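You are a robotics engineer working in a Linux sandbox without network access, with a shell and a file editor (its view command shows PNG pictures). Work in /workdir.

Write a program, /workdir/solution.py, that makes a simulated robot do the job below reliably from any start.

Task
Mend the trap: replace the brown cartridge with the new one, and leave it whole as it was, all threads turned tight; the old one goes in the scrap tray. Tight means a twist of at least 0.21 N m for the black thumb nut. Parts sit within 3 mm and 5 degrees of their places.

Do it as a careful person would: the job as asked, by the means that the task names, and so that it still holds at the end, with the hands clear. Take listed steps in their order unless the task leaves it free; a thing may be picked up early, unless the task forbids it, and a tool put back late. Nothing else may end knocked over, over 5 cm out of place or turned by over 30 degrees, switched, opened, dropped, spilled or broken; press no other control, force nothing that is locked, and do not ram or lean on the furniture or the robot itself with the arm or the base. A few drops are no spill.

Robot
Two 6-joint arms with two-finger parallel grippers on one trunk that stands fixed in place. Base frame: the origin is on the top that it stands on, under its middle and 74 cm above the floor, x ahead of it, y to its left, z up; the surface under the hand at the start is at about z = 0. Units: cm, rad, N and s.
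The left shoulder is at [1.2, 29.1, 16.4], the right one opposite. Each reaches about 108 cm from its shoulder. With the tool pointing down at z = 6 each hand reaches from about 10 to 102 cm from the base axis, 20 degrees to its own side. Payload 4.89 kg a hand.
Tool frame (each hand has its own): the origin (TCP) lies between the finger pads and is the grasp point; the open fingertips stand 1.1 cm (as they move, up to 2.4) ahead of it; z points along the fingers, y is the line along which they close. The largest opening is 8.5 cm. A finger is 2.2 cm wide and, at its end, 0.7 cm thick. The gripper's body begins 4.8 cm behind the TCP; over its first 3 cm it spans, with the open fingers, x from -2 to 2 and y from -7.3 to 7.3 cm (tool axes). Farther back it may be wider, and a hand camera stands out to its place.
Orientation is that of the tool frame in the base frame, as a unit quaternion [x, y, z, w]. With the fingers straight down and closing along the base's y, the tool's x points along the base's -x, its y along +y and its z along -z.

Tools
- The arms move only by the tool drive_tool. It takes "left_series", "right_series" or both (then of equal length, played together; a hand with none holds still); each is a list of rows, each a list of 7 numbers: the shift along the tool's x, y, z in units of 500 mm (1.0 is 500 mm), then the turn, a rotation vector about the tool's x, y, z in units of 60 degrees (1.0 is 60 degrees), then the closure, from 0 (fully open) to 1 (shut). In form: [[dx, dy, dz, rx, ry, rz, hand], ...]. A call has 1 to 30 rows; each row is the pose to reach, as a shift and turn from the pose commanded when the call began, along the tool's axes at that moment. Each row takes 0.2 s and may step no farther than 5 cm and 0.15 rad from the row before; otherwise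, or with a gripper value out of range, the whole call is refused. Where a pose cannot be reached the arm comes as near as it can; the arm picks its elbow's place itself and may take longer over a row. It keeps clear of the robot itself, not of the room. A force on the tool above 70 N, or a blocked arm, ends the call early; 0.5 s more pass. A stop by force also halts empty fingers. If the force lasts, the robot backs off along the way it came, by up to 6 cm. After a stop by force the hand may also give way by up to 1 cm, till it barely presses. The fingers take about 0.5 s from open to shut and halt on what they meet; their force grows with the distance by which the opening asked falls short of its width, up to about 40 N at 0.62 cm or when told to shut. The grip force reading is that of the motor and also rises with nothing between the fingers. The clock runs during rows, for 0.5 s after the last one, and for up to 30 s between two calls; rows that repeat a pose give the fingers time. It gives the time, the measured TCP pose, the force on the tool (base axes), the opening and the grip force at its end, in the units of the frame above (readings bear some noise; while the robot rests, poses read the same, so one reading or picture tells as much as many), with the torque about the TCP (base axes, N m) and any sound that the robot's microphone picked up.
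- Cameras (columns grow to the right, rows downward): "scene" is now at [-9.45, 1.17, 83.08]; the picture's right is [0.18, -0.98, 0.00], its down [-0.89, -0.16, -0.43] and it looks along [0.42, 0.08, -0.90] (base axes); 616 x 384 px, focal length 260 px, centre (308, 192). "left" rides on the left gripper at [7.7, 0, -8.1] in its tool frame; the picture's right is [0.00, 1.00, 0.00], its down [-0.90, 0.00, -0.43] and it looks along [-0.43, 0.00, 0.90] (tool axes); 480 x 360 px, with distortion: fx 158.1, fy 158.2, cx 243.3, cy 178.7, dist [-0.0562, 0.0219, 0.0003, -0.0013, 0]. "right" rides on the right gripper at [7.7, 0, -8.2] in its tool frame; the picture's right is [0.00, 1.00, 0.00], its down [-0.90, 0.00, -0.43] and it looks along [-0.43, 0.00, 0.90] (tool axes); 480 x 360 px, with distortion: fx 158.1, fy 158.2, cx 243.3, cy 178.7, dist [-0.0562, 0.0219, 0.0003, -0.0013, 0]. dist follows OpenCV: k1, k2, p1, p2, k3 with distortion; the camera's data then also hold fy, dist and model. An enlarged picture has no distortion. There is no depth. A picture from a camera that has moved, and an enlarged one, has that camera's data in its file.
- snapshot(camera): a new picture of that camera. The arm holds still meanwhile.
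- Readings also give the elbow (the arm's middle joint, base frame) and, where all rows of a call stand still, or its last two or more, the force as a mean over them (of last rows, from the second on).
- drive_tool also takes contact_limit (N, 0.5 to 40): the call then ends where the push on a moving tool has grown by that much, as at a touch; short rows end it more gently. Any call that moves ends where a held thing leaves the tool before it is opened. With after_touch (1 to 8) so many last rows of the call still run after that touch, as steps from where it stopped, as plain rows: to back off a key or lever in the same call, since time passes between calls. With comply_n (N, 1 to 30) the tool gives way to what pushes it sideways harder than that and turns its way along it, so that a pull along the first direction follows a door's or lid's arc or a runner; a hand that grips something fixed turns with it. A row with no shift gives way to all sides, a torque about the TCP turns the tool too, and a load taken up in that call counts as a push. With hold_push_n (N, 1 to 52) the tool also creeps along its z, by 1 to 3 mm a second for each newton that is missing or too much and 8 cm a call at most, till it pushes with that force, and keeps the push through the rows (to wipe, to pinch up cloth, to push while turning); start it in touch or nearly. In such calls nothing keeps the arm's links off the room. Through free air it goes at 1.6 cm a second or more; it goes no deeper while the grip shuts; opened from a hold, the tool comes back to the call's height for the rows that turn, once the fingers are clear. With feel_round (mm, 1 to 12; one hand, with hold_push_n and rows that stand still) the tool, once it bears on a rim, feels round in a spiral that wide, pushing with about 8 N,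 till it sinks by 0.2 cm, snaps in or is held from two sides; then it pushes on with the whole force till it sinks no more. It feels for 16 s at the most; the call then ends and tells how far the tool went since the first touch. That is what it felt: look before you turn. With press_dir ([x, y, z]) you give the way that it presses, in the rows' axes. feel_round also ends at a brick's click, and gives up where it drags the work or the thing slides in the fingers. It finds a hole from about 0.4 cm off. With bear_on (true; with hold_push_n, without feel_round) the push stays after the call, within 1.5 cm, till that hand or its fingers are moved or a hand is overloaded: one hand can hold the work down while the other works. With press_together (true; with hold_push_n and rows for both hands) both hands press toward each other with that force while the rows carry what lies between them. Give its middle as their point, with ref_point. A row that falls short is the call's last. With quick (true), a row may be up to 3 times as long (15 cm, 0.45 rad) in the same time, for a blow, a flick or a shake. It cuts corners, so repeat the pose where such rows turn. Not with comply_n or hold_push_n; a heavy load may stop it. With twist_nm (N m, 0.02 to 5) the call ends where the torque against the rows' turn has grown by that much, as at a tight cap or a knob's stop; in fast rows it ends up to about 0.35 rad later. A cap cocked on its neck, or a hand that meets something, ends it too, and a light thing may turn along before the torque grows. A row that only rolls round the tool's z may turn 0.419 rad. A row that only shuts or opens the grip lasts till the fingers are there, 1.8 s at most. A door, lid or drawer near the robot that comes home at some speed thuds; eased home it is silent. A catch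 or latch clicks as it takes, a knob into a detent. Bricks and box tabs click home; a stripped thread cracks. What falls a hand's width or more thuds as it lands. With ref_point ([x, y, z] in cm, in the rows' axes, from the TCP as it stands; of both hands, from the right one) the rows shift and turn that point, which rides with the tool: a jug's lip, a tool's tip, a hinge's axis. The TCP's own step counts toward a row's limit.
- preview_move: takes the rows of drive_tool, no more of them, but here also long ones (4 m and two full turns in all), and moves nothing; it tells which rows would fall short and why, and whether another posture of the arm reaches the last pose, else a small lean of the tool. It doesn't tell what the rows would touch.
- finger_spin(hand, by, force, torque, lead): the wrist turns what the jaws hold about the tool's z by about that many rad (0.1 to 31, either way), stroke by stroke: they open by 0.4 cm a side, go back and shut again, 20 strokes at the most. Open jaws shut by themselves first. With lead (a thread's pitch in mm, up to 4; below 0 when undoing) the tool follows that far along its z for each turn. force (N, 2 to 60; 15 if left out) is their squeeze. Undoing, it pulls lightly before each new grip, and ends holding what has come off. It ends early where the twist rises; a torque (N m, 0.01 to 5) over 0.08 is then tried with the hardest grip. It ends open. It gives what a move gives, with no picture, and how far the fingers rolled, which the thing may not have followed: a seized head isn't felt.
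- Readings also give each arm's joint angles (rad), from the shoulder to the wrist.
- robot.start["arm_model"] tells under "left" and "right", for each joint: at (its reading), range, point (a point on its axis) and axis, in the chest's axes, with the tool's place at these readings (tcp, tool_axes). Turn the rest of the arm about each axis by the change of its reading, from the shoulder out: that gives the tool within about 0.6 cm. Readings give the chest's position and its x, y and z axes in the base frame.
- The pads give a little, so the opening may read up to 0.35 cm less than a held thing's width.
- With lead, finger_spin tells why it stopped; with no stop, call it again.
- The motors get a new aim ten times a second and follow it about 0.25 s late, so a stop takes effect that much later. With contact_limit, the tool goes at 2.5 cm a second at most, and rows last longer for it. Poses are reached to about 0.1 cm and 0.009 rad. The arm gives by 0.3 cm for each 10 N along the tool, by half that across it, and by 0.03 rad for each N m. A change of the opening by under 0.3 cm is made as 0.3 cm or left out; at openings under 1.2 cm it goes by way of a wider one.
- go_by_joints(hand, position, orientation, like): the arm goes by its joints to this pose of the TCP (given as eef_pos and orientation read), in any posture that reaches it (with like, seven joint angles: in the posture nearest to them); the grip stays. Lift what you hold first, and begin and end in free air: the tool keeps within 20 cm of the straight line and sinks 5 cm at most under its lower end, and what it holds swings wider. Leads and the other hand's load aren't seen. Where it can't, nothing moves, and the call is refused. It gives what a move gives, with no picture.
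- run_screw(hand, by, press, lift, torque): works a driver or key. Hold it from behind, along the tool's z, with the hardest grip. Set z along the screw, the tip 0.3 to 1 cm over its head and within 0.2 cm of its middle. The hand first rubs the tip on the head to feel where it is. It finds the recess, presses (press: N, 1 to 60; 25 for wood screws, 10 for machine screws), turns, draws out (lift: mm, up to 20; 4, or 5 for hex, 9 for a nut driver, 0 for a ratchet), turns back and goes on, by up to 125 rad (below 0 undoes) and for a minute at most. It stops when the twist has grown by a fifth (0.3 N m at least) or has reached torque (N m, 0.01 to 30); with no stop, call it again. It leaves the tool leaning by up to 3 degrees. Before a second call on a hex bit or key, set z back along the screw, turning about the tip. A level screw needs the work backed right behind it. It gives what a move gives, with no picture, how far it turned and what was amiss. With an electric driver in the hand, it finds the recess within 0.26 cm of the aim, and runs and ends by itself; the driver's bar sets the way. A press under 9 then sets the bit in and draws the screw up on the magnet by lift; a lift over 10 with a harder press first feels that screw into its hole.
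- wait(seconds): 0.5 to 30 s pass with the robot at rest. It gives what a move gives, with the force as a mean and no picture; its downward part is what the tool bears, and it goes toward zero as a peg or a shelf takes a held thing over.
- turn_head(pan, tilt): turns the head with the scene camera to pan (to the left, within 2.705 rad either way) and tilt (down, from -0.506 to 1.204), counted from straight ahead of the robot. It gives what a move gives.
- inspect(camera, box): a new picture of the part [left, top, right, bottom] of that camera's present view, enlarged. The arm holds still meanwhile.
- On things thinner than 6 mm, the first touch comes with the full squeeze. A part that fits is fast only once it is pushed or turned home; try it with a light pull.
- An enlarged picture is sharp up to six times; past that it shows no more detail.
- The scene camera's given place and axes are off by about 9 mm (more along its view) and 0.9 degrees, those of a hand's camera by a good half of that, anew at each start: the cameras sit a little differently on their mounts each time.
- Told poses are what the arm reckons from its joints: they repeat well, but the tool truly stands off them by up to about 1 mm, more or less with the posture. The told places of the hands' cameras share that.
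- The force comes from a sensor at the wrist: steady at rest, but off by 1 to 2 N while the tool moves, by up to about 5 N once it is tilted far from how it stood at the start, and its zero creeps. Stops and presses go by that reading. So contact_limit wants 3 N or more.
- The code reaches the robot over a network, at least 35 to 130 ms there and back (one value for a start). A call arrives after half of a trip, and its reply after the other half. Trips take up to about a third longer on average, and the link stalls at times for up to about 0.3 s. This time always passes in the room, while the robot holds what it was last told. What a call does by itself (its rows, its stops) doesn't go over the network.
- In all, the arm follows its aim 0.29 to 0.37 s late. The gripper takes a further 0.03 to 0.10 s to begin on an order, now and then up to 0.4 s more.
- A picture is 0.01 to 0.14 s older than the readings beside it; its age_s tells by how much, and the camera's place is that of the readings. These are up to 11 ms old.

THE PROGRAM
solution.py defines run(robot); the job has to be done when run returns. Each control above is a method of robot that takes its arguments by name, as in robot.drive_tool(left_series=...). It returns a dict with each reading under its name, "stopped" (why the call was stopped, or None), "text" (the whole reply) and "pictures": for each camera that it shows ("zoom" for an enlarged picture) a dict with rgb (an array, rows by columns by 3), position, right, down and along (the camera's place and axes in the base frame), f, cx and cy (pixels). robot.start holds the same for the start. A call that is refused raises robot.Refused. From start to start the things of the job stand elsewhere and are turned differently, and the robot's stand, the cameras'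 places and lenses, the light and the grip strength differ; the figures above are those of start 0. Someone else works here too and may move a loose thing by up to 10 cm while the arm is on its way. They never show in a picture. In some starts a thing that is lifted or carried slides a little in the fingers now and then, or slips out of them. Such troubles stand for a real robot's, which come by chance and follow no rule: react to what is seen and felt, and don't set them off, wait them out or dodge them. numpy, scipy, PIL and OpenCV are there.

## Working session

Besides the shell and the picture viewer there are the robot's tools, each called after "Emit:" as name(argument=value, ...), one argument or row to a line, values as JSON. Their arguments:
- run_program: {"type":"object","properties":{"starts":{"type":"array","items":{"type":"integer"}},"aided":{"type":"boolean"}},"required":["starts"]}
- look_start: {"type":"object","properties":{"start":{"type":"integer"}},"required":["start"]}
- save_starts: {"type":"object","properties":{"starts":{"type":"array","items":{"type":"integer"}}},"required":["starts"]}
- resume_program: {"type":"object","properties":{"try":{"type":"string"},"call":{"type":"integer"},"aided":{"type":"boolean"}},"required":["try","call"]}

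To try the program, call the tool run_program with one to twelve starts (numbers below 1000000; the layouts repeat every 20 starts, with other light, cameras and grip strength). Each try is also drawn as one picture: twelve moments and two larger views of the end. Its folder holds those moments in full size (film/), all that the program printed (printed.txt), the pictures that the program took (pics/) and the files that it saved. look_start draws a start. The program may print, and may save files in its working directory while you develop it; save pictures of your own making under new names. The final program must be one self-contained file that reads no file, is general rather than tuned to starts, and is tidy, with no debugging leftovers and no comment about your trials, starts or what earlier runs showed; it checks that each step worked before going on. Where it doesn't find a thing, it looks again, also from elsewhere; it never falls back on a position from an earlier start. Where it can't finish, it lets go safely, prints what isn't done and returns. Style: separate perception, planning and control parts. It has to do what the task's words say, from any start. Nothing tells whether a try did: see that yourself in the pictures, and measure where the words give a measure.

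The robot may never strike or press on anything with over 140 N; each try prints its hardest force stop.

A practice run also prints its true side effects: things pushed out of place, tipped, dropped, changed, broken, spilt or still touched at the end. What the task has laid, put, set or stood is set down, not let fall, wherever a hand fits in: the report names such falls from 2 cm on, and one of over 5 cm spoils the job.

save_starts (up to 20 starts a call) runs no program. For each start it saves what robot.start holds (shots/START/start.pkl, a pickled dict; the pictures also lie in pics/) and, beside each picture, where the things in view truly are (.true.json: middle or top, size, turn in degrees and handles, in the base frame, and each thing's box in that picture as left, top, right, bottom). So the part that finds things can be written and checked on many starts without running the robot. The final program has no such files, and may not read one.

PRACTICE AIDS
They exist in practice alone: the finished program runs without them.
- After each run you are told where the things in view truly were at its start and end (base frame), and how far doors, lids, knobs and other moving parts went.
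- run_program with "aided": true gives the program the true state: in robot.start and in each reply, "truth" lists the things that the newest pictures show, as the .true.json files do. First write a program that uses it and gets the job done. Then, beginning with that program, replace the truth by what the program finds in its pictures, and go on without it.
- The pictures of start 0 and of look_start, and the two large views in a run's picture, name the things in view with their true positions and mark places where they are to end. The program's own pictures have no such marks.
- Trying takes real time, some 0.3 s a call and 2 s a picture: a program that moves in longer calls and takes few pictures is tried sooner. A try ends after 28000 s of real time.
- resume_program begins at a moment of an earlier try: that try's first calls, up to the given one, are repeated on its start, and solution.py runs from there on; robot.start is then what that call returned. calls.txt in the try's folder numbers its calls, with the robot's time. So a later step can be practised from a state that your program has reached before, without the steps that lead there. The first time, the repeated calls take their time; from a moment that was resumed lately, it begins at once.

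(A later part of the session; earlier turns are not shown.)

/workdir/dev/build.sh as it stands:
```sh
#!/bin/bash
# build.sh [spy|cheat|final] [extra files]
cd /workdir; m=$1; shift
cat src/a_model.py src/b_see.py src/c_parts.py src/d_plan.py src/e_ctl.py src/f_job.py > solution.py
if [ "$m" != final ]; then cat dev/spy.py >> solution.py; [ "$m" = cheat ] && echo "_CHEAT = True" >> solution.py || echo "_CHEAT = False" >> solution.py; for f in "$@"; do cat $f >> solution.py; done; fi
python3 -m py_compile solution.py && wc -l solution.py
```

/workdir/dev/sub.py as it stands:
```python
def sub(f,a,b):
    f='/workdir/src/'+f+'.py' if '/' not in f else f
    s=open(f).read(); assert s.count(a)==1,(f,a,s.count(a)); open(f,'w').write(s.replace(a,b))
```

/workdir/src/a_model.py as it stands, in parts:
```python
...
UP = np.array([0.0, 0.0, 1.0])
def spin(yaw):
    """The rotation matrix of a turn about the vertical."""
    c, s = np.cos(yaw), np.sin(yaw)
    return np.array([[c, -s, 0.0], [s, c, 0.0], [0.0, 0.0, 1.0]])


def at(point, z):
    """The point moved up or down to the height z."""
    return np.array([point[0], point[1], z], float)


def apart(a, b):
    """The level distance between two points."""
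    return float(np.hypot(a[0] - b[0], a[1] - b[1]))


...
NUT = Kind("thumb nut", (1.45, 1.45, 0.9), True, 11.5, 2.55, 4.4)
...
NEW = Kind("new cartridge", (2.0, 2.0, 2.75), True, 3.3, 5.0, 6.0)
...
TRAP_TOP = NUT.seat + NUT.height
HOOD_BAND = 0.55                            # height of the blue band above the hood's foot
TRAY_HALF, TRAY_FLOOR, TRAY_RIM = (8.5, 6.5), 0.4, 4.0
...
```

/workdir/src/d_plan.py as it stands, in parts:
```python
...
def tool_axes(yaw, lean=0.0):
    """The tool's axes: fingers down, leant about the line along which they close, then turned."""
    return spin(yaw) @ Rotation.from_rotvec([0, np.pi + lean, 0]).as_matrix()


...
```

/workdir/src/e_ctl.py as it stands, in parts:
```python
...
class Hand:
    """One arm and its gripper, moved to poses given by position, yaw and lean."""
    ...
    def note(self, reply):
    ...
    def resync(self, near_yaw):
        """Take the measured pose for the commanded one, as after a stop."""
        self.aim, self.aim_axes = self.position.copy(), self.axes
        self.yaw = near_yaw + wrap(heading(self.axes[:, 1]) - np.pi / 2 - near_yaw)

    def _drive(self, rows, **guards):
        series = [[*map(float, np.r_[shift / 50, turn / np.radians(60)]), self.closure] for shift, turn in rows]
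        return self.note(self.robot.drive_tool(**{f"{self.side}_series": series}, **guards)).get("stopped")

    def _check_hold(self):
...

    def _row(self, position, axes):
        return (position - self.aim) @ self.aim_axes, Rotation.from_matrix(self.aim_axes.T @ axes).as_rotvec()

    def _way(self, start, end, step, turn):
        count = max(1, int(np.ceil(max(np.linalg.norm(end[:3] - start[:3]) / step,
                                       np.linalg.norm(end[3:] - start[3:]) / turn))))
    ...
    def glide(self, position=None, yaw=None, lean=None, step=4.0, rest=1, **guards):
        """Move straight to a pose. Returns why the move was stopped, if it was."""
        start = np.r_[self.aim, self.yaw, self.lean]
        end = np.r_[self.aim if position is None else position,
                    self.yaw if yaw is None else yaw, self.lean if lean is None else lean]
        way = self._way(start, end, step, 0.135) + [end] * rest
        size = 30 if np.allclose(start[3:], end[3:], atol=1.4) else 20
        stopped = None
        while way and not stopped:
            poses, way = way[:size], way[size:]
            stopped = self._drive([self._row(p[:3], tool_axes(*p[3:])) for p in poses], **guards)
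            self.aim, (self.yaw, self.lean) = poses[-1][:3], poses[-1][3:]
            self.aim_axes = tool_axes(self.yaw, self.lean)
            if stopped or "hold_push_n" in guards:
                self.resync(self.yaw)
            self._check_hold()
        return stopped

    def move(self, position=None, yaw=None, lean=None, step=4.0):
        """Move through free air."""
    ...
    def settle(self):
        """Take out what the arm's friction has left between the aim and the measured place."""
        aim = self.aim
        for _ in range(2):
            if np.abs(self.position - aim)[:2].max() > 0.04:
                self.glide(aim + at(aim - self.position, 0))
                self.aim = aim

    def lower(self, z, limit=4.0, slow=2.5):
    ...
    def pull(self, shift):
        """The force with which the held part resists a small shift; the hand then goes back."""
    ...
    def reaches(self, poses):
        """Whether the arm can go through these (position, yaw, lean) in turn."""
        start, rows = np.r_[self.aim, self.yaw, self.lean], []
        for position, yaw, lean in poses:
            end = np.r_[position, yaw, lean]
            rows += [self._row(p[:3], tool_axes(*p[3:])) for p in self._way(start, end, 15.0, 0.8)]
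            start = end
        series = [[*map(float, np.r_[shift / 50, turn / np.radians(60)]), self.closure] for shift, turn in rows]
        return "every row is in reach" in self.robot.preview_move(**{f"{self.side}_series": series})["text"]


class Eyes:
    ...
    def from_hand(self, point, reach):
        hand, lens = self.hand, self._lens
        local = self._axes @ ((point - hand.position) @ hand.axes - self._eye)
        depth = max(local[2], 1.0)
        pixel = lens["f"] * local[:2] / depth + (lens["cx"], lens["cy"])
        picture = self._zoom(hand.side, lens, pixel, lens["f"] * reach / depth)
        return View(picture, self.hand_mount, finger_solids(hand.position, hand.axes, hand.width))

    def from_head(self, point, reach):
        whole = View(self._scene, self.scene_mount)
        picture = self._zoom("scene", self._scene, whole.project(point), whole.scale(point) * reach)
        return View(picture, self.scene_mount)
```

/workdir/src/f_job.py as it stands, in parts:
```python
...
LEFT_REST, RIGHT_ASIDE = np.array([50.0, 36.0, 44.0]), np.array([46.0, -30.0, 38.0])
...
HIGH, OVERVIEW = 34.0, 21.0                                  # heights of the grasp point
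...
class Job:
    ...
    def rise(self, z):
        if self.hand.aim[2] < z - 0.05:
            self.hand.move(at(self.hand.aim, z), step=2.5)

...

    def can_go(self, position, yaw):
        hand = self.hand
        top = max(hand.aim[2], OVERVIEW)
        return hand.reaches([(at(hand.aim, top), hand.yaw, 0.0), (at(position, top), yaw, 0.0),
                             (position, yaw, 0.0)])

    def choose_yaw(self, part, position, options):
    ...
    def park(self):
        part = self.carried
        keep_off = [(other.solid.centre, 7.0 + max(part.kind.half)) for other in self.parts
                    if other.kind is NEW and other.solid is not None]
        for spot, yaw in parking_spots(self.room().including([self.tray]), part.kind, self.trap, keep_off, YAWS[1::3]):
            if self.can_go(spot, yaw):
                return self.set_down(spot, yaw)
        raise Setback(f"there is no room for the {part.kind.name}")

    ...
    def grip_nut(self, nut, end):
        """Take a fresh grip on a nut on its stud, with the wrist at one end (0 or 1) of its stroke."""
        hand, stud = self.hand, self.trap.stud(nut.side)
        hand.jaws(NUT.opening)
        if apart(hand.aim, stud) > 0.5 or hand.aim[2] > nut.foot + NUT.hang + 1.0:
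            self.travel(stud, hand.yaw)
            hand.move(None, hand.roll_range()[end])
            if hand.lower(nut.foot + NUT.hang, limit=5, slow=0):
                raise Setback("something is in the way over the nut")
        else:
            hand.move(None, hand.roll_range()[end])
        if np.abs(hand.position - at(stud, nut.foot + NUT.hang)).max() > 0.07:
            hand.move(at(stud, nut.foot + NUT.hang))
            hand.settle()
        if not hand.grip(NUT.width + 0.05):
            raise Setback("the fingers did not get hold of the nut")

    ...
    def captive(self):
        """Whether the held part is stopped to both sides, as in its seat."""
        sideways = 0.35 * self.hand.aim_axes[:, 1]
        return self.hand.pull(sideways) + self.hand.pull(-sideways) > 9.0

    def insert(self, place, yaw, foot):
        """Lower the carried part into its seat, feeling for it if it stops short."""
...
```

```bash
cd /workdir; cat runs/014_start11/log.txt | sed 's/\.\{8\}/./g'
```

```text
yaw -1.57
24  . . . . . . . . . . . . . . .......a .......a
20  .bbbbbbb .bbbbbbb ..bbbbbb . . . . . . . . . . .......a ......aa ..aaaaaa
16  bbbbbbbb bbbbbbbb bbbbbbbb ...bbbbb .....bbb . . . . . . . . .......a ..aaaaaa aaaaaaaa
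13  bbbbbbbb bbbbbbbb bbbbbbbb ..bbbbbb ...bbbbb . . . . . . . . ......aa .aaaaaaa aaaaaaaa
10  bbbbbbbb bbbbbbbb bbbbbbbb bbbbbbbb ..bbbbbb .....bbb . . . . . . .......a ......aa aaaaaaaa aaaaaaaa
 7  bbbbbbbb bbbbbbbb bbbbbbbb bbbbbbbb bbbbbbbb ....bbbb . .....aaa .....aaa . . . .......a ......aa aaaaaaaa aaaaaaaa
 4  bbbbbbbb bbbbbbbb bbbbbbbb bbbbbbbb bbbbbbbb .......a ......aa .aaaaaaa .aaaaaaa ......aa . . .......a ......aa aaaaaaaa aaaaaaaa
yaw 0
24  ...bbbbb ...bbbbb .....bbb . . . . . . . . . . . .......a .....aaa
20  bbbbbbbb bbbbbbbb ..bbbbbb . . . . . . . . . . .......a .....aaa ...aaaaa
16  bbbbbbbb bbbbbbbb bbbbbbbb ..bbbbbb . . . . . . . . . .......a ....aaaa .aaaaaaa
13  bbbbbbbb bbbbbbbb bbbbbbbb bbbbbbbb ....bbbb . . . . . . . . ......aa ...aaaaa aaaaaaaa
10  bbbbbbbb bbbbbbbb bbbbbbbb bbbbbbbb .bbbbbbb . . .......a .......a . . . .......a ......aa .aaaaaaa aaaaaaaa
 7  bbbbbbbb bbbbbbbb bbbbbbbb bbbbbbbb .bbbbbbb . . ...aaaaa ..aaaaaa . . . .......a ......aa .aaaaaaa aaaaaaaa
 4  bbbbbbbb bbbbbbbb bbbbbbbb bbbbbbbb b.bbbbbb .......a ......aa aaaaaaaa aaaaaaaa ......aa . . .......a ......aa .aaaaaaa aaaaaaaa
yaw 0.79
24  . . . . . . . . . . . . . . .......a .......a
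20  ..bbbbbb .bbbbbbb .bbbbbbb . . . . . . . . . . .......a ......aa ...aaaaa
16  bbbbbbbb bbbbbbbb bbbbbbbb .bbbbbbb . . . . . . . . . ......aa ....aaaa aaaaaaaa
13  bbbbbbbb bbbbbbbb bbbbbbbb bbbbbbbb ....b... . . . . . . . . .....aaa ..aaaaaa aaaaaaaa
10  bbbbbbbb bbbbbbbb bbbbbbbb bbbbbbbb ....bbbb . . . . . . . .......a ....aaaa .aaaaaaa aaaaaaaa
 7  bbbbbbbb bbbbbbbb bbbbbbbb bbbbbbbb . . .....aaa ......aa ......aa ......aa . . .......a ....aaaa .aaaaaaa aaaaaaaa
 4  bbbbbbbb bbbbbbbb bbbbbbbb bbbbbbbb b......b .......a .aaaaaaa .....aaa ...aaaaa ....aaaa . . .......a ....aaaa .aaaaaaa aaaaaaaa
yaw 1.57
24  . . . . . . . . . . . . . . .......a .......a
20  .bbbbbbb .bbbbbbb ..bbbbbb . . . . . . . . . . .......a ......aa ..aaaaaa
16  bbbbbbbb bbbbbbbb bbbbbbbb ....bbbb . . . . . . . . . .......a ..aaaaaa aaaaaaaa
13  bbbbbbbb bbbbbbbb bbbbbbbb ..bbbbbb . . . . . . . . . ......aa .aaaaaaa aaaaaaaa
10  bbbbbbbb bbbbbbbb bbbbbbbb bbbbbbbb . . . . . . . . .......a ......aa aaaaaaaa aaaaaaaa
 7  bbbbbbbb bbbbbbbb bbbbbbbb bbbbbbbb . . . .....aaa .....aaa . . . .......a ......aa aaaaaaaa aaaaaaaa
 4  bbbbbbbb bbbbbbbb bbbbbbbb bbbbbbbb b......b .......a ......aa .aaaaaaa .aaaaaaa ......aa . . .......a .....aaa aaaaaaaa aaaaaaaa
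yaw 3.0
24  . . . . . . . . . . . . . . .......a .......a
20  ...bbbbb ...bbbbb ....bbbb . . . . . . . . . . .......a ......aa cccccccc
16  bbbbbbbb bbbbbbbb .bbbbbbb ....bbbb . . . . . . . . . .......a .....aaa cccccccc
13  bbbbbbbb bbbbbbbb bbbbbbbb bbbbbbbb . . . . . . . . . ......aa ....aaaa aaaaaaaa
10  bbbbbbbb bbbbbbbb bbbbbbbb bbbbbbbb ..bbbbbb . . . . . . . .......a ......aa .aaaaaaa aaaaaaaa
 7  bbbbbbbb bbbbbbbb bbbbbbbb bbbbbbbb .bbbbbbb . . . . . . . .......a ......aa aaaaaaaa aaaaaaaa
 4  bbbbbbbb bbbbbbbb bbbbbbbb bbbbbbbb b.bbbbbb .......a .....aaa ....aaaa ....aaaa ......aa . . .......a .....aaa aaaaaaaa aaaaaaaa
{"the arm would meet the robot's body": 'a', 'the arm would meet the other arm': 'b', 'joint 6 at its end (1 is at the shoulder)': 'c'}
```

```bash
cd /workdir; python3 - <<'EOF'
import sys; sys.path.insert(0,'dev')
from sub import sub
sub('a_model',"HOOD_BAND = 0.55 ","HOOD_BAND = 1.15 ")
sub('e_ctl','''    def _drive(self, rows, **guards):
        series = [[*map(float, np.r_[shift / 50, turn / np.radians(60)]), self.closure] for shift, turn in rows]
        return self.note(self.robot.drive_tool(**{f"{self.side}_series": series}, **guards)).get("stopped")
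''','''    def _series(self, rows):
        return {f"{self.side}_series": [[*map(float, np.r_[shift / 50, turn / np.radians(60)]), self.closure]
                                        for shift, turn in rows]}

    def _drive(self, rows, **guards):
        return self.note(self.robot.drive_tool(**self._series(rows), **guards)).get("stopped")
''')
sub('e_ctl','''    def _row(self, position, axes):
        return (position - self.aim) @ self.aim_axes, Rotation.from_matrix(self.aim_axes.T @ axes).as_rotvec()

    def _way(self, start, end, step, turn):
''','''    def _row(self, pose):
        """The shift and turn from the commanded pose to this one, going the way the yaw goes."""
        turn = Rotation.from_matrix(self.aim_axes.T @ tool_axes(*pose[3:])).as_rotvec()
        if abs(pose[3] - self.yaw) > 2 and (turn @ self.aim_axes[2]) * (pose[3] - self.yaw) < 0:
            turn = turn * (1 - 2 * np.pi / np.linalg.norm(turn))
        return (pose[:3] - self.aim) @ self.aim_axes, turn

    @staticmethod
    def _way(start, end, step, turn):
''')
sub('e_ctl','''        size = 30 if np.allclose(start[3:], end[3:], atol=1.4) else 20
        stopped = None
        while way and not stopped:
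            poses, way = way[:size], way[size:]
            stopped = self._drive([self._row(p[:3], tool_axes(*p[3:])) for p in poses], **guards)
            self.aim, (self.yaw, self.lean) = poses[-1][:3], poses[-1][3:]
            self.aim_axes = tool_axes(self.yaw, self.lean)
            if stopped or "hold_push_n" in guards:
                self.resync(self.yaw)
''','''        stopped = None
        while way and not stopped:
            poses, way, before = way[:30], way[30:], self.yaw
            stopped = self._drive([self._row(pose) for pose in poses], **guards)
            self.aim, (self.yaw, self.lean) = poses[-1][:3], poses[-1][3:]
            self.aim_axes = tool_axes(self.yaw, self.lean)
            if stopped or "hold_push_n" in guards:
                self.resync((before + self.yaw) / 2)
''')
sub('e_ctl','''        aim = self.aim
        for _ in range(2):
            if np.abs(self.position - aim)[:2].max() > 0.04:
                self.glide(aim + at(aim - self.position, 0))
                self.aim = aim
''','''        aim = self.aim
        if apart(self.position, aim) > 0.08:
            self.glide(aim + 0.6 * at(aim - self.position, 0))
            self.aim = aim
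''')
sub('e_ctl','''        for position, yaw, lean in poses:
            end = np.r_[position, yaw, lean]
            rows += [self._row(p[:3], tool_axes(*p[3:])) for p in self._way(start, end, 15.0, 0.8)]
            start = end
        series = [[*map(float, np.r_[shift / 50, turn / np.radians(60)]), self.closure] for shift, turn in rows]
        return "every row is in reach" in self.robot.preview_move(**{f"{self.side}_series": series})["text"]
''','''        for position, yaw, lean in poses:
            end = np.r_[position, yaw, lean]
            rows += [self._row(pose) for pose in self._way(start, end, 15.0, 1.0)]
            start = end
        return "every row is in reach" in self.robot.preview_move(**self._series(rows[:30]))["text"]
''')
sub('f_job','''    def can_go(self, position, yaw):
        hand = self.hand
        top = max(hand.aim[2], OVERVIEW)
        return hand.reaches([(at(hand.aim, top), hand.yaw, 0.0), (at(position, top), yaw, 0.0),
                             (position, yaw, 0.0)])
''','''    def can_go(self, position, yaw, margin=0.5):
        """Whether the arm gets over a position and down to it, with a margin to all sides."""
        hand = self.hand
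        top = max(hand.aim[2], OVERVIEW)
        stops = [at(position, z) for z in np.linspace(top, position[2], 6)]
        stops += [at(position, z) + margin * spin(angle)[:, 0]
                  for z in (position[2], (top + position[2]) / 2) for angle in np.radians([0, 90, 180, 270])]
        return hand.reaches([(at(hand.aim, top), hand.yaw, 0.0)] + [(stop, yaw, 0.0) for stop in stops])
''')
sub('f_job',"            if self.can_go(spot, yaw):","            if self.can_go(spot, yaw, 3.0):")
sub('f_job',"self.hand.pull(-sideways) > 9.0","self.hand.pull(-sideways) > 5.0")
sub('f_job','''        if np.abs(hand.position - at(stud, nut.foot + NUT.hang)).max() > 0.07:
            hand.move(at(stud, nut.foot + NUT.hang))
            hand.settle()
''','''        if np.abs(hand.position - at(stud, nut.foot + NUT.hang)).max() > 0.1:
            hand.resync(hand.yaw)
            hand.move(at(stud, nut.foot + NUT.hang))
''')
# development: extra pictures of the carried part and of the bench
open('dev/extra.py','w').write('''
_ins, _sd, _tight = Job.insert, Job.set_down, Job.tighten
_lower = Hand.lower
def _lower2(self, z, **k):
    if self.held_width: _spy.job.eyes.from_hand(self.position - 2.5 * UP, 6.5 if self.held_width < 2.6 else 4.5)
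    return _lower(self, z, **k)
Hand.lower = _lower2
_fit = Job.fit
def _fit2(self, part):
    if part.kind is NEW and not self.carried:
        self.rise(HIGH); self.hand.move(None, 0.0); self.hand.move(at(self.trap.place, HIGH)); self.eyes.from_hand(self.trap.place, 25); self.hand.move(RIGHT_ASIDE); self.eyes.from_head(self.trap.place - (3, 0, 0), 22)
    return _fit(self, part)
Job.fit = _fit2
_turn = Job.turn_nut
def _turn2(self, nut, by, **k):
    r = _turn(self, nut, by, **k)
    if r or abs(by) < 5: self.eyes.from_hand(self.hand.position - 2 * UP, 12)
    return r
Job.turn_nut = _turn2
''')
EOF
dev/build.sh cheat dev/extra.py
```

```text
1418 solution.py
```

Emit:
run_program(
  starts=[2,5,8,9,17,11,12,3,6,10,14,15],
  aided=true,
)

```text
start 2: the program ran to its end; ended at 280 s after 147 calls; force stops 0; side effects: none; picture: runs/015_start2/film.png
truly, at the start (base frame, cm): new cartridge middle [41.7, -5.6, 2.8], turned -87.0 degrees; clear trap hood middle [28.5, -5.0, 6.8], turned -90.0 degrees; red clamp bar middle [28.5, -5.0, 10.9], turned -90.0 degrees; black thumb nut middle [28.5, -0.6, 12.4], turned -90.0 degrees; black thumb nut middle [28.5, -9.4, 12.4], turned -90.0 degrees; brown cartridge middle [28.5, -5.0, 6.1], turned -90.0 degrees; scrap tray top [30.5, 19.0, 0.4], turned -90.0 degrees; leaflet middle [60.1, -7.2, 13.3], turned -93.0 degrees; cream stem knob middle [43.5, -30.0, 2.8], turned 90.0 degrees; cream stem knob middle [43.5, -36.0, 2.8], turned 90.0 degrees; cream stem knob middle [36.9, -30.0, 2.8], turned -90.0 degrees; cream stem knob middle [36.9, -36.0, 2.8], turned -90.0 degrees; fittings board middle [33.5, -33.0, 1.5], turned -90.0 degrees; scrap tray middle [30.5, 19.0, 2.0], turned -90.0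 degrees; centring ring middle [32.9, -30.0, 1.8], turned -90.0 degrees; centring ring middle [32.9, -36.0, 1.8], turned -90.0 degrees
truly, at the end (base frame, cm): new cartridge middle [41.7, -5.6, 2.8], turned -87.0 degrees; clear trap hood middle [28.5, -5.0, 6.8], turned -90.0 degrees; red clamp bar middle [28.5, -5.1, 10.9], turned -89.0 degrees; black thumb nut middle [18.5, 3.0, 0.9], turned 121.0 degrees; black thumb nut middle [18.5, -4.9, 0.9], turned 161.0 degrees; brown cartridge middle [28.5, -5.0, 6.1], turned -90.0 degrees; scrap tray top [30.5, 19.0, 0.4], turned -90.0 degrees; cream stem knob middle [43.5, -30.0, 2.8], turned 90.0 degrees; cream stem knob middle [43.5, -36.0, 2.8], turned 90.0 degrees; cream stem knob middle [36.9, -30.0, 2.8], turned -90.0 degrees; cream stem knob middle [36.9, -36.0, 2.8], turned -90.0 degrees; fittings board middle [33.5, -33.0, 1.5], turned -90.0 degrees; centring ring middle [32.9, -30.0, 1.8], turned -90.0 degrees; centring ring middle [32.9, -36.0, 1.8], turned -90.0 degrees; leaflet middle [60.1, -7.2, 13.3], turned -93.0 degrees; hose nipple middle [28.3, -30.0, 2.6], turned -90.0 degrees
EXC Slipped('the part slipped out of the fingers')

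start 5: the program ran to its end; ended at 314 s after 163 calls; force stops 0; side effects: none; picture: runs/015_start5/film.png
truly, at the start (base frame, cm): new cartridge middle [6.6, -11.2, 2.8], turned 131.0 degrees; clear trap hood middle [28.5, -5.0, 6.8], turned -90.0 degrees; red clamp bar middle [28.5, -5.0, 10.9], turned -90.0 degrees; black thumb nut middle [28.5, -0.6, 12.4], turned -90.0 degrees; black thumb nut middle [28.5, -9.4, 12.4], turned -90.0 degrees; brown cartridge middle [28.5, -5.0, 6.1], turned -90.0 degrees; scrap tray top [30.5, 19.0, 0.4], turned -90.0 degrees; leaflet middle [61.1, 6.5, 13.3], turned -92.0 degrees; cream stem knob middle [43.5, -30.0, 2.8], turned 90.0 degrees; cream stem knob middle [43.5, -36.0, 2.8], turned 90.0 degrees; cream stem knob middle [36.9, -30.0, 2.8], turned -90.0 degrees; cream stem knob middle [36.9, -36.0, 2.8], turned -90.0 degrees; fittings board middle [33.5, -33.0, 1.5], turned -90.0 degrees; centring ring middle [32.9, -30.0, 1.8], turned -90.0 degrees; scrap tray middle [30.5, 19.0, 2.0], turned -90.0 degrees; centring ring middle [32.9, -36.0, 1.8], turned -90.0 degrees
truly, at the end (base frame, cm): new cartridge middle [6.6, -11.2, 2.8], turned 131.0 degrees; clear trap hood middle [40.5, 2.9, 3.5], turned 172.0 degrees; red clamp bar middle [41.5, -13.0, 0.6], turned -135.0 degrees; black thumb nut middle [38.5, -5.0, 0.9], turned -31.0 degrees; black thumb nut middle [18.5, -5.0, 0.9], turned 159.0 degrees; brown cartridge middle [28.5, -5.0, 6.1], turned -90.0 degrees; scrap tray top [30.5, 19.0, 0.4], turned -90.0 degrees; cream stem knob middle [43.5, -30.0, 2.8], turned 90.0 degrees; cream stem knob middle [43.5, -36.0, 2.8], turned 90.0 degrees; cream stem knob middle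 [36.9, -30.0, 2.8], turned -90.0 degrees; cream stem knob middle [36.9, -36.0, 2.8], turned -90.0 degrees; fittings board middle [33.5, -33.0, 1.5], turned -90.0 degrees; centring ring middle [32.9, -30.0, 1.8], turned -90.0 degrees; centring ring middle [32.9, -36.0, 1.8], turned -90.0 degrees; hose nipple middle [28.3, -30.0, 2.6], turned -90.0 degrees; blanking plug middle [28.3, -36.0, 2.6], turned -90.0 degrees
EXC Slipped('the part slipped out of the fingers')

start 8: the program ran to its end; ended at 955 s after 510 calls; force stops 0; side effects: none; picture: runs/015_start8/film.png
truly, at the start (base frame, cm): new cartridge middle [14.3, -19.8, 2.8], turned 23.0 degrees; clear trap hood middle [28.5, -5.0, 6.8], turned -90.0 degrees; red clamp bar middle [28.5, -5.0, 10.9], turned -90.0 degrees; black thumb nut middle [28.5, -0.6, 12.4], turned -90.0 degrees; black thumb nut middle [28.5, -9.4, 12.4], turned -90.0 degrees; brown cartridge middle [28.5, -5.0, 6.1], turned -90.0 degrees; scrap tray top [30.5, 19.0, 0.4], turned -90.0 degrees; leaflet middle [52.1, 0.4, 13.3], turned -85.0 degrees; cream stem knob middle [43.5, -30.0, 2.8], turned 90.0 degrees; cream stem knob middle [43.5, -36.0, 2.8], turned 90.0 degrees; cream stem knob middle [36.9, -30.0, 2.8], turned -90.0 degrees; cream stem knob middle [36.9, -36.0, 2.8], turned -90.0 degrees; fittings board middle [33.5, -33.0, 1.5], turned -90.0 degrees; centring ring middle [32.9, -30.0, 1.8], turned -90.0 degrees; centring ring middle [32.9, -36.0, 1.8], turned -90.0 degrees; scrap tray middle [30.5, 19.0, 2.0], turned -90.0 degrees
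truly, at the end (base frame, cm): new cartridge middle [28.5, -5.0, 6.1], turned -143.0 degrees; clear trap hood middle [28.5, -5.0, 6.8], turned -89.0 degrees; red clamp bar middle [28.4, -5.0, 10.9], turned 90.0 degrees; black thumb nut middle [28.5, -0.6, 12.4], turned -24.0 degrees; black thumb nut middle [28.5, -9.4, 12.4], turned -64.0 degrees; brown cartridge middle [30.4, 19.2, 3.2], turned -90.0 degrees; scrap tray top [30.5, 19.0, 0.4], turned -90.0 degrees; leaflet middle [52.1, 0.4, 13.3], turned -85.0 degrees; cream stem knob middle [36.9, -30.0, 2.8], turned -90.0 degrees; hose nipple middle [28.3, -30.0, 2.6], turned -90.0 degrees; knurled union nut middle [23.5, -29.7, 1.9], turned -90.0 degrees; scrap tray middle [30.5, 19.0, 2.0], turned -90.0 degrees; centring ring middle [32.9, -30.0, 1.8], turned -90.0 degrees; cream stem knob middle [43.5, -30.0, 2.8], turned 90.0 degrees; fittings board middle [33.5, -33.0, 1.5], turned -90.0 degrees; cream stem knob middle [36.9, -36.0, 2.8], turned -90.0 degrees

start 9: the program ran to its end; ended at 274 s after 146 calls; force stops 0; side effects: none; picture: runs/015_start9/film.png
truly, at the start (base frame, cm): new cartridge middle [11.8, -12.2, 2.8], turned -94.0 degrees; clear trap hood middle [23.5, 0.0, 6.8], turned -90.0 degrees; red clamp bar middle [23.5, 0.0, 10.9], turned -90.0 degrees; black thumb nut middle [23.5, 4.4, 12.4], turned -90.0 degrees; black thumb nut middle [23.5, -4.4, 12.4], turned -90.0 degrees; brown cartridge middle [23.5, 0.0, 6.1], turned -90.0 degrees; scrap tray top [25.5, 24.0, 0.4], turned -90.0 degrees; leaflet middle [45.8, 1.9, 13.3], turned -91.0 degrees; cream stem knob middle [38.5, -25.0, 2.8], turned 90.0 degrees; cream stem knob middle [38.5,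 -31.0, 2.8], turned 90.0 degrees; cream stem knob middle [31.9, -25.0, 2.8], turned -90.0 degrees; cream stem knob middle [31.9, -31.0, 2.8], turned -90.0 degrees; fittings board middle [28.5, -28.0, 1.5], turned -90.0 degrees
truly, at the end (base frame, cm): new cartridge middle [11.8, -12.2, 2.8], turned -94.0 degrees; clear trap hood middle [23.5, 0.0, 6.8], turned -90.0 degrees; red clamp bar middle [23.5, 0.0, 10.9], turned -90.0 degrees; black thumb nut middle [27.5, -13.1, 0.9], turned -83.0 degrees; black thumb nut middle [12.5, 9.9, 0.9], turned -123.0 degrees; brown cartridge middle [23.5, 0.0, 6.1], turned -90.0 degrees; scrap tray top [25.5, 24.0, 0.4], turned -90.0 degrees; cream stem knob middle [38.5, -31.0, 2.8], turned 90.0 degrees; cream stem knob middle [38.5, -25.0, 2.8], turned 90.0 degrees; cream stem knob middle [31.9, -31.0, 2.8], turned -90.0 degrees; cream stem knob middle [31.9, -25.0, 2.8], turned -90.0 degrees; fittings board middle [28.5, -28.0, 1.5], turned -90.0 degrees; centring ring middle [27.9, -31.0, 1.8], turned -90.0 degrees; centring ring middle [27.9, -25.0, 1.8], turned -90.0 degrees; leaflet middle [56.9, -57.0, 13.3], turned -90.0 degrees; blanking plug middle [23.3, -31.0, 2.6], turned -90.0 degrees
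EXC Setback('there is no room for the clamp bar')

start 17: the program ran to its end; ended at 955 s after 512 calls; force stops 0; side effects: none; picture: runs/015_start17/film.png
truly, at the start (base frame, cm): new cartridge middle [11.5, -5.7, 2.8], turned 124.0 degrees; clear trap hood middle [23.5, 5.0, 6.8], turned -90.0 degrees; red clamp bar middle [23.5, 5.0, 10.9], turned -90.0 degrees; black thumb nut middle [23.5, 9.4, 12.4], turned -90.0 degrees; black thumb nut middle [23.5, 0.6, 12.4], turned -90.0 degrees; brown cartridge middle [23.5, 5.0, 6.1], turned -90.0 degrees; scrap tray top [25.5, 29.0, 0.4], turned -90.0 degrees; leaflet middle [50.9, 14.0, 13.3], turned -75.0 degrees; cream stem knob middle [38.5, -20.0, 2.8], turned 90.0 degrees; cream stem knob middle [31.9, -20.0, 2.8], turned -90.0 degrees; cream stem knob middle [38.5, -26.0, 2.8], turned 90.0 degrees; cream stem knob middle [31.9, -26.0, 2.8], turned -90.0 degrees; centring ring middle [27.9, -20.0, 1.8], turned -90.0 degrees; fittings board middle [28.5, -23.0, 1.5], turned -90.0 degrees
truly, at the end (base frame, cm): new cartridge middle [23.5, 5.0, 6.1], turned 79.0 degrees; clear trap hood middle [23.5, 5.0, 6.8], turned -75.0 degrees; red clamp bar middle [23.5, 5.0, 10.9], turned -90.0 degrees; black thumb nut middle [23.5, 9.4, 12.4], turned -125.0 degrees; black thumb nut middle [23.5, 0.6, 12.4], turned -23.0 degrees; brown cartridge middle [25.5, 29.2, 3.2], turned -90.0 degrees; scrap tray top [25.5, 29.0, 0.4], turned -90.0 degrees; leaflet middle [50.9, 14.0, 13.3], turned -75.0 degrees; cream stem knob middle [31.9, -20.0, 2.8], turned -90.0 degrees; hose nipple middle [23.3, -20.0, 2.6], turned -90.0 degrees; knurled union nut middle [18.5, -19.7, 1.9],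 turned -90.0 degrees; scrap tray middle [25.5, 29.0, 2.0], turned -90.0 degrees; centring ring middle [27.9, -20.0, 1.8], turned -90.0 degrees; cream stem knob middle [38.5, -20.0, 2.8], turned 90.0 degrees; fittings board middle [28.5, -23.0, 1.5], turned -90.0 degrees; cream stem knob middle [31.9, -26.0, 2.8], turned -90.0 degrees

start 11: the program ran to its end; ended at 912 s after 503 calls; force stops 0; side effects: none; picture: runs/015_start11/film.png
truly, at the start (base frame, cm): new cartridge middle [15.5, 0.2, 2.8], turned -22.0 degrees; clear trap hood middle [23.5, 5.0, 6.8], turned -90.0 degrees; red clamp bar middle [23.5, 5.0, 10.9], turned -90.0 degrees; black thumb nut middle [23.5, 9.4, 12.4], turned -90.0 degrees; black thumb nut middle [23.5, 0.6, 12.4], turned -90.0 degrees; brown cartridge middle [23.5, 5.0, 6.1], turned -90.0 degrees; scrap tray top [25.5, 29.0, 0.4], turned -90.0 degrees; leaflet middle [51.0, 8.0, 13.3], turned -79.0 degrees; cream stem knob middle [38.5, -20.0, 2.8], turned 90.0 degrees; cream stem knob middle [38.5, -26.0, 2.8], turned 90.0 degrees; cream stem knob middle [31.9, -20.0, 2.8], turned -90.0 degrees; cream stem knob middle [31.9, -26.0, 2.8], turned -90.0 degrees; fittings board middle [28.5, -23.0, 1.5], turned -90.0 degrees
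truly, at the end (base frame, cm): new cartridge middle [23.5, 5.1, 6.1], turned 68.0 degrees; clear trap hood middle [23.5, 5.0, 6.8], turned -90.0 degrees; red clamp bar middle [23.5, 5.0, 10.9], turned 90.0 degrees; black thumb nut middle [23.5, 9.4, 12.4], turned -48.0 degrees; black thumb nut middle [23.5, 0.6, 12.4], turned -47.0 degrees; brown cartridge middle [25.2, 29.0, 3.2], turned -90.0 degrees; scrap tray top [25.5, 29.0, 0.4], turned -90.0 degrees; leaflet middle [51.0, 8.0, 13.3], turned -79.0 degrees; cream stem knob middle [31.9, -20.0, 2.8], turned -90.0 degrees; hose nipple middle [23.3, -20.0, 2.6], turned -90.0 degrees; knurled union nut middle [18.5, -19.7, 1.9], turned -90.0 degrees; scrap tray middle [25.5, 29.0, 2.0], turned -90.0 degrees; centring ring middle [27.9, -20.0, 1.8], turned -90.0 degrees; cream stem knob middle [38.5, -20.0, 2.8], turned 90.0 degrees; fittings board middle [28.5, -23.0, 1.5], turned -90.0 degrees; cream stem knob middle [31.9, -26.0, 2.8], turned -90.0 degrees

start 12: the program ran to its end; ended at 871 s after 508 calls; force stops 0; side effects: none; picture: runs/015_start12/film.png
truly, at the start (base frame, cm): new cartridge middle [33.8, 4.1, 2.8], turned -74.0 degrees; clear trap hood middle [23.5, 0.0, 6.8], turned -90.0 degrees; red clamp bar middle [23.5, 0.0, 10.9], turned -90.0 degrees; black thumb nut middle [23.5, 4.4, 12.4], turned -90.0 degrees; black thumb nut middle [23.5, -4.4, 12.4], turned -90.0 degrees; brown cartridge middle [23.5, 0.0, 6.1], turned -90.0 degrees; scrap tray top [25.5, 24.0, 0.4], turned -90.0 degrees; leaflet middle [48.8, 3.1, 13.3], turned -94.0 degrees; cream stem knob middle [38.5, -25.0, 2.8], turned 90.0 degrees; cream stem knob middle [38.5, -31.0,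 2.8], turned 90.0 degrees; cream stem knob middle [31.9, -25.0, 2.8], turned -90.0 degrees; cream stem knob middle [31.9, -31.0, 2.8], turned -90.0 degrees; fittings board middle [28.5, -28.0, 1.5], turned -90.0 degrees; centring ring middle [27.9, -25.0, 1.8], turned -90.0 degrees; scrap tray middle [25.5, 24.0, 2.0], turned -90.0 degrees; centring ring middle [27.9, -31.0, 1.8], turned -90.0 degrees
truly, at the end (base frame, cm): new cartridge middle [23.5, 0.0, 6.1], turned 45.0 degrees; clear trap hood middle [23.5, 0.0, 6.8], turned 76.0 degrees; red clamp bar middle [23.5, 0.0, 10.9], turned -90.0 degrees; black thumb nut middle [23.5, 4.4, 12.4], turned -38.0 degrees; black thumb nut middle [23.5, -4.4, 12.4], turned -23.0 degrees; brown cartridge middle [25.4, 24.0, 3.2], turned -89.0 degrees; scrap tray top [25.5, 24.0, 0.4], turned -90.0 degrees; leaflet middle [48.8, 3.1, 13.3], turned -94.0 degrees; cream stem knob middle [31.9, -25.0, 2.8], turned -90.0 degrees; hose nipple middle [23.3, -25.0, 2.6], turned -90.0 degrees; knurled union nut middle [18.5, -24.7, 1.9], turned -90.0 degrees; scrap tray middle [25.5, 24.0, 2.0], turned -90.0 degrees; centring ring middle [27.9, -25.0, 1.8], turned -90.0 degrees; cream stem knob middle [38.5, -25.0, 2.8], turned 90.0 degrees; fittings board middle [28.5, -28.0, 1.5], turned -90.0 degrees; cream stem knob middle [31.9, -31.0, 2.8], turned -90.0 degrees

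start 3: the program ran to its end; ended at 901 s after 509 calls; force stops 0; side effects: none; picture: runs/015_start3/film.png
truly, at the start (base frame, cm): new cartridge middle [31.8, -22.0, 2.8], turned -147.0 degrees; clear trap hood middle [28.5, -5.0, 6.8], turned -90.0 degrees; red clamp bar middle [28.5, -5.0, 10.9], turned -90.0 degrees; black thumb nut middle [28.5, -0.6, 12.4], turned -90.0 degrees; black thumb nut middle [28.5, -9.4, 12.4], turned -90.0 degrees; brown cartridge middle [28.5, -5.0, 6.1], turned -90.0 degrees; scrap tray top [30.5, 19.0, 0.4], turned -90.0 degrees; leaflet middle [51.8, 2.9, 13.3], turned -86.0 degrees; cream stem knob middle [43.5, -36.0, 2.8], turned 90.0 degrees; cream stem knob middle [43.5, -30.0, 2.8], turned 90.0 degrees; cream stem knob middle [36.9, -36.0, 2.8], turned -90.0 degrees; cream stem knob middle [36.9, -30.0, 2.8], turned -90.0 degrees; leaflet middle [61.9, -62.0, 13.3], turned -90.0 degrees; fittings board middle [33.5, -33.0, 1.5], turned -90.0 degrees; centring ring middle [32.9, -36.0, 1.8], turned -90.0 degrees; centring ring middle [32.9, -30.0, 1.8], turned -90.0 degrees
truly, at the end (base frame, cm): new cartridge middle [28.5, -5.0, 6.1], turned -56.0 degrees; clear trap hood middle [28.5, -5.0, 6.8], turned 90.0 degrees; red clamp bar middle [28.5, -5.0, 10.9], turned 90.0 degrees; black thumb nut middle [28.5, -0.6, 12.4], turned -62.0 degrees; black thumb nut middle [28.5, -9.4, 12.4], turned -85.0 degrees; brown cartridge middle [30.6, 19.1, 3.2], turned -90.0 degrees; scrap tray top [30.5, 19.0, 0.4], turned -90.0 degrees; leaflet middle [51.8, 2.9, 13.3], turned -86.0 degrees; cream stem knob middle [36.9, -30.0, 2.8], turned -90.0 degrees; hose nipple middle [28.3, -30.0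, 2.6], turned -90.0 degrees; knurled union nut middle [23.5, -29.7, 1.9], turned -90.0 degrees; scrap tray middle [30.5, 19.0, 2.0], turned -90.0 degrees; centring ring middle [32.9, -30.0, 1.8], turned -90.0 degrees; cream stem knob middle [43.5, -30.0, 2.8], turned 90.0 degrees; fittings board middle [33.5, -33.0, 1.5], turned -90.0 degrees; cream stem knob middle [36.9, -36.0, 2.8], turned -90.0 degrees

start 6: the program ran to its end; ended at 894 s after 495 calls; force stops 0; side effects: none; picture: runs/015_start6/film.png
truly, at the start (base frame, cm): new cartridge middle [40.3, -16.9, 2.8], turned 77.0 degrees; clear trap hood middle [28.5, -5.0, 6.8], turned -90.0 degrees; red clamp bar middle [28.5, -5.0, 10.9], turned -90.0 degrees; black thumb nut middle [28.5, -0.6, 12.4], turned -90.0 degrees; black thumb nut middle [28.5, -9.4, 12.4], turned -90.0 degrees; brown cartridge middle [28.5, -5.0, 6.1], turned -90.0 degrees; scrap tray top [30.5, 19.0, 0.4], turned -90.0 degrees; leaflet middle [59.6, -0.6, 13.3], turned -92.0 degrees; cream stem knob middle [43.5, -36.0, 2.8], turned 90.0 degrees; cream stem knob middle [43.5, -30.0, 2.8], turned 90.0 degrees; leaflet middle [61.9, -62.0, 13.3], turned -90.0 degrees; cream stem knob middle [36.9, -36.0, 2.8], turned -90.0 degrees; cream stem knob middle [36.9, -30.0, 2.8], turned -90.0 degrees; fittings board middle [33.5, -33.0, 1.5], turned -90.0 degrees; scrap tray middle [30.5, 19.0, 2.0], turned -90.0 degrees; centring ring middle [32.9, -36.0, 1.8], turned -90.0 degrees
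truly, at the end (base frame, cm): new cartridge middle [28.5, -5.0, 6.1], turned 167.0 degrees; clear trap hood middle [28.5, -5.0, 6.8], turned 90.0 degrees; red clamp bar middle [28.5, -5.0, 10.9], turned 90.0 degrees; black thumb nut middle [28.5, -0.6, 12.4], turned -32.0 degrees; black thumb nut middle [28.5, -9.4, 12.4], turned -63.0 degrees; brown cartridge middle [30.4, 19.3, 3.2], turned -90.0 degrees; scrap tray top [30.5, 19.0, 0.4], turned -90.0 degrees; leaflet middle [59.6, -0.6, 13.3], turned -92.0 degrees; cream stem knob middle [36.9, -30.0, 2.8], turned -90.0 degrees; hose nipple middle [28.3, -30.0, 2.6], turned -90.0 degrees; knurled union nut middle [23.5, -29.7, 1.9], turned -90.0 degrees; scrap tray middle [30.5, 19.0, 2.0], turned -90.0 degrees; centring ring middle [32.9, -30.0, 1.8], turned -90.0 degrees; cream stem knob middle [43.5, -30.0, 2.8], turned 90.0 degrees; fittings board middle [33.5, -33.0, 1.5], turned -90.0 degrees; cream stem knob middle [36.9, -36.0, 2.8], turned -90.0 degrees

start 10: the program ran to its end; ended at 984 s after 524 calls; force stops 0; side effects: none; picture: runs/015_start10/film.png
truly, at the start (base frame, cm): new cartridge middle [26.2, -15.5, 2.8], turned 112.0 degrees; clear trap hood middle [23.5, 0.0, 6.8], turned -90.0 degrees; red clamp bar middle [23.5, 0.0, 10.9], turned -90.0 degrees; black thumb nut middle [23.5, 4.4, 12.4], turned -90.0 degrees; black thumb nut middle [23.5, -4.4, 12.4], turned -90.0 degrees; brown cartridge middle [23.5, 0.0, 6.1], turned -90.0 degrees; scrap tray top [25.5, 24.0, 0.4], turned -90.0 degrees; leaflet middle [51.8, 2.8, 13.3], turned -96.0 degrees; cream stem knob middle [38.5, -25.0, 2.8], turned 90.0 degrees; cream stem knob middle [38.5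, -31.0, 2.8], turned 90.0 degrees; cream stem knob middle [31.9, -25.0, 2.8], turned -90.0 degrees; cream stem knob middle [31.9, -31.0, 2.8], turned -90.0 degrees; fittings board middle [28.5, -28.0, 1.5], turned -90.0 degrees; scrap tray middle [25.5, 24.0, 2.0], turned -90.0 degrees; leaflet middle [56.9, -57.0, 13.3], turned -90.0 degrees; centring ring middle [27.9, -25.0, 1.8], turned -90.0 degrees
truly, at the end (base frame, cm): new cartridge middle [23.5, -0.1, 6.1], turned -53.0 degrees; clear trap hood middle [23.5, 0.0, 6.8], turned -74.0 degrees; red clamp bar middle [23.5, 0.0, 10.9], turned -91.0 degrees; black thumb nut middle [23.5, 4.4, 12.4], turned -161.0 degrees; black thumb nut middle [23.5, -4.4, 12.4], turned -118.0 degrees; brown cartridge middle [25.6, 24.3, 3.2], turned -96.0 degrees; scrap tray top [25.5, 24.0, 0.4], turned -90.0 degrees; leaflet middle [51.8, 2.8, 13.3], turned -96.0 degrees; cream stem knob middle [31.9, -25.0, 2.8], turned -90.0 degrees; hose nipple middle [23.3, -25.0, 2.6], turned -90.0 degrees; knurled union nut middle [18.5, -24.7, 1.9], turned -90.0 degrees; scrap tray middle [25.5, 24.0, 2.0], turned -90.0 degrees; centring ring middle [27.9, -25.0, 1.8], turned -90.0 degrees; cream stem knob middle [38.5, -25.0, 2.8], turned 90.0 degrees; fittings board middle [28.5, -28.0, 1.5], turned -90.0 degrees; cream stem knob middle [31.9, -31.0, 2.8], turned -90.0 degrees

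start 14: the program ran to its end; ended at 896 s after 493 calls; force stops 0; side effects: none; picture: runs/015_start14/film.png
truly, at the start (base frame, cm): new cartridge middle [43.8, -0.2, 2.8], turned 101.0 degrees; clear trap hood middle [28.5, -5.0, 6.8], turned -90.0 degrees; red clamp bar middle [28.5, -5.0, 10.9], turned -90.0 degrees; black thumb nut middle [28.5, -0.6, 12.4], turned -90.0 degrees; black thumb nut middle [28.5, -9.4, 12.4], turned -90.0 degrees; brown cartridge middle [28.5, -5.0, 6.1], turned -90.0 degrees; scrap tray top [30.5, 19.0, 0.4], turned -90.0 degrees; cream stem knob middle [43.5, -30.0, 2.8], turned 90.0 degrees; cream stem knob middle [43.5, -36.0, 2.8], turned 90.0 degrees; leaflet middle [60.6, 0.4, 13.3], turned -86.0 degrees; cream stem knob middle [36.9, -30.0, 2.8], turned -90.0 degrees; cream stem knob middle [36.9, -36.0, 2.8], turned -90.0 degrees; fittings board middle [33.5, -33.0, 1.5], turned -90.0 degrees; centring ring middle [32.9, -30.0, 1.8], turned -90.0 degrees; scrap tray middle [30.5, 19.0, 2.0], turned -90.0 degrees; centring ring middle [32.9, -36.0, 1.8], turned -90.0 degrees
truly, at the end (base frame, cm): new cartridge middle [28.5, -5.0, 6.1], turned -169.0 degrees; clear trap hood middle [28.5, -5.0, 6.8], turned 179.0 degrees; red clamp bar middle [28.5, -4.9, 10.9], turned 90.0 degrees; black thumb nut middle [28.5, -0.6, 12.4], turned 23.0 degrees; black thumb nut middle [28.5, -9.4, 12.4], turned 149.0 degrees; brown cartridge middle [30.2, 19.0, 3.2], turned -90.0 degrees; scrap tray top [30.5, 19.0, 0.4], turned -90.0 degrees; cream stem knob middle [36.9, -30.0, 2.8], turned -90.0 degrees; hose nipple middle [28.3, -30.0, 2.6], turned -90.0 degrees; knurled union nut middle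 [23.5, -29.7, 1.9], turned -90.0 degrees; scrap tray middle [30.5, 19.0, 2.0], turned -90.0 degrees; leaflet middle [60.6, 0.4, 13.3], turned -86.0 degrees; centring ring middle [32.9, -30.0, 1.8], turned -90.0 degrees; cream stem knob middle [43.5, -30.0, 2.8], turned 90.0 degrees; fittings board middle [33.5, -33.0, 1.5], turned -90.0 degrees; cream stem knob middle [36.9, -36.0, 2.8], turned -90.0 degrees

start 15: the program ran to its end; ended at 770 s after 413 calls; force stops 0; side effects: none; picture: runs/015_start15/film.png
truly, at the start (base frame, cm): new cartridge middle [14.5, -12.2, 2.8], turned -1.0 degrees; clear trap hood middle [28.5, -5.0, 6.8], turned -90.0 degrees; red clamp bar middle [28.5, -5.0, 10.9], turned -90.0 degrees; black thumb nut middle [28.5, -0.6, 12.4], turned -90.0 degrees; black thumb nut middle [28.5, -9.4, 12.4], turned -90.0 degrees; brown cartridge middle [28.5, -5.0, 6.1], turned -90.0 degrees; scrap tray top [30.5, 19.0, 0.4], turned -90.0 degrees; leaflet middle [59.2, 2.6, 13.3], turned -95.0 degrees; cream stem knob middle [43.5, -30.0, 2.8], turned 90.0 degrees; cream stem knob middle [43.5, -36.0, 2.8], turned 90.0 degrees; cream stem knob middle [36.9, -30.0, 2.8], turned -90.0 degrees; cream stem knob middle [36.9, -36.0, 2.8], turned -90.0 degrees; fittings board middle [33.5, -33.0, 1.5], turned -90.0 degrees; centring ring middle [32.9, -30.0, 1.8], turned -90.0 degrees; centring ring middle [32.9, -36.0, 1.8], turned -90.0 degrees; hose nipple middle [28.3, -30.0, 2.6], turned -90.0 degrees
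truly, at the end (base frame, cm): new cartridge middle [28.5, -4.9, 6.1], turned 89.0 degrees; clear trap hood middle [28.5, -5.0, 6.8], turned 90.0 degrees; red clamp bar middle [28.5, -5.1, 10.9], turned -91.0 degrees; black thumb nut middle [28.5, -0.6, 12.4], turned 10.0 degrees; black thumb nut middle [28.5, -9.4, 12.4], turned -56.0 degrees; brown cartridge middle [30.2, 19.1, 3.2], turned -90.0 degrees; scrap tray top [30.5, 19.0, 0.4], turned -90.0 degrees; cream stem knob middle [43.5, -30.0, 2.8], turned 90.0 degrees; cream stem knob middle [43.5, -36.0, 2.8], turned 90.0 degrees; cream stem knob middle [36.9, -30.0, 2.8], turned -90.0 degrees; cream stem knob middle [36.9, -36.0, 2.8], turned -90.0 degrees; fittings board middle [33.5, -33.0, 1.5], turned -90.0 degrees; centring ring middle [32.9, -30.0, 1.8], turned -90.0 degrees; centring ring middle [32.9, -36.0, 1.8], turned -90.0 degrees; hose nipple middle [28.3, -30.0, 2.6], turned -90.0 degrees; blanking plug middle [28.3, -36.0, 2.6], turned -90.0 degrees
EXC Setback('the arm did not get where it should (out of reach)')
```

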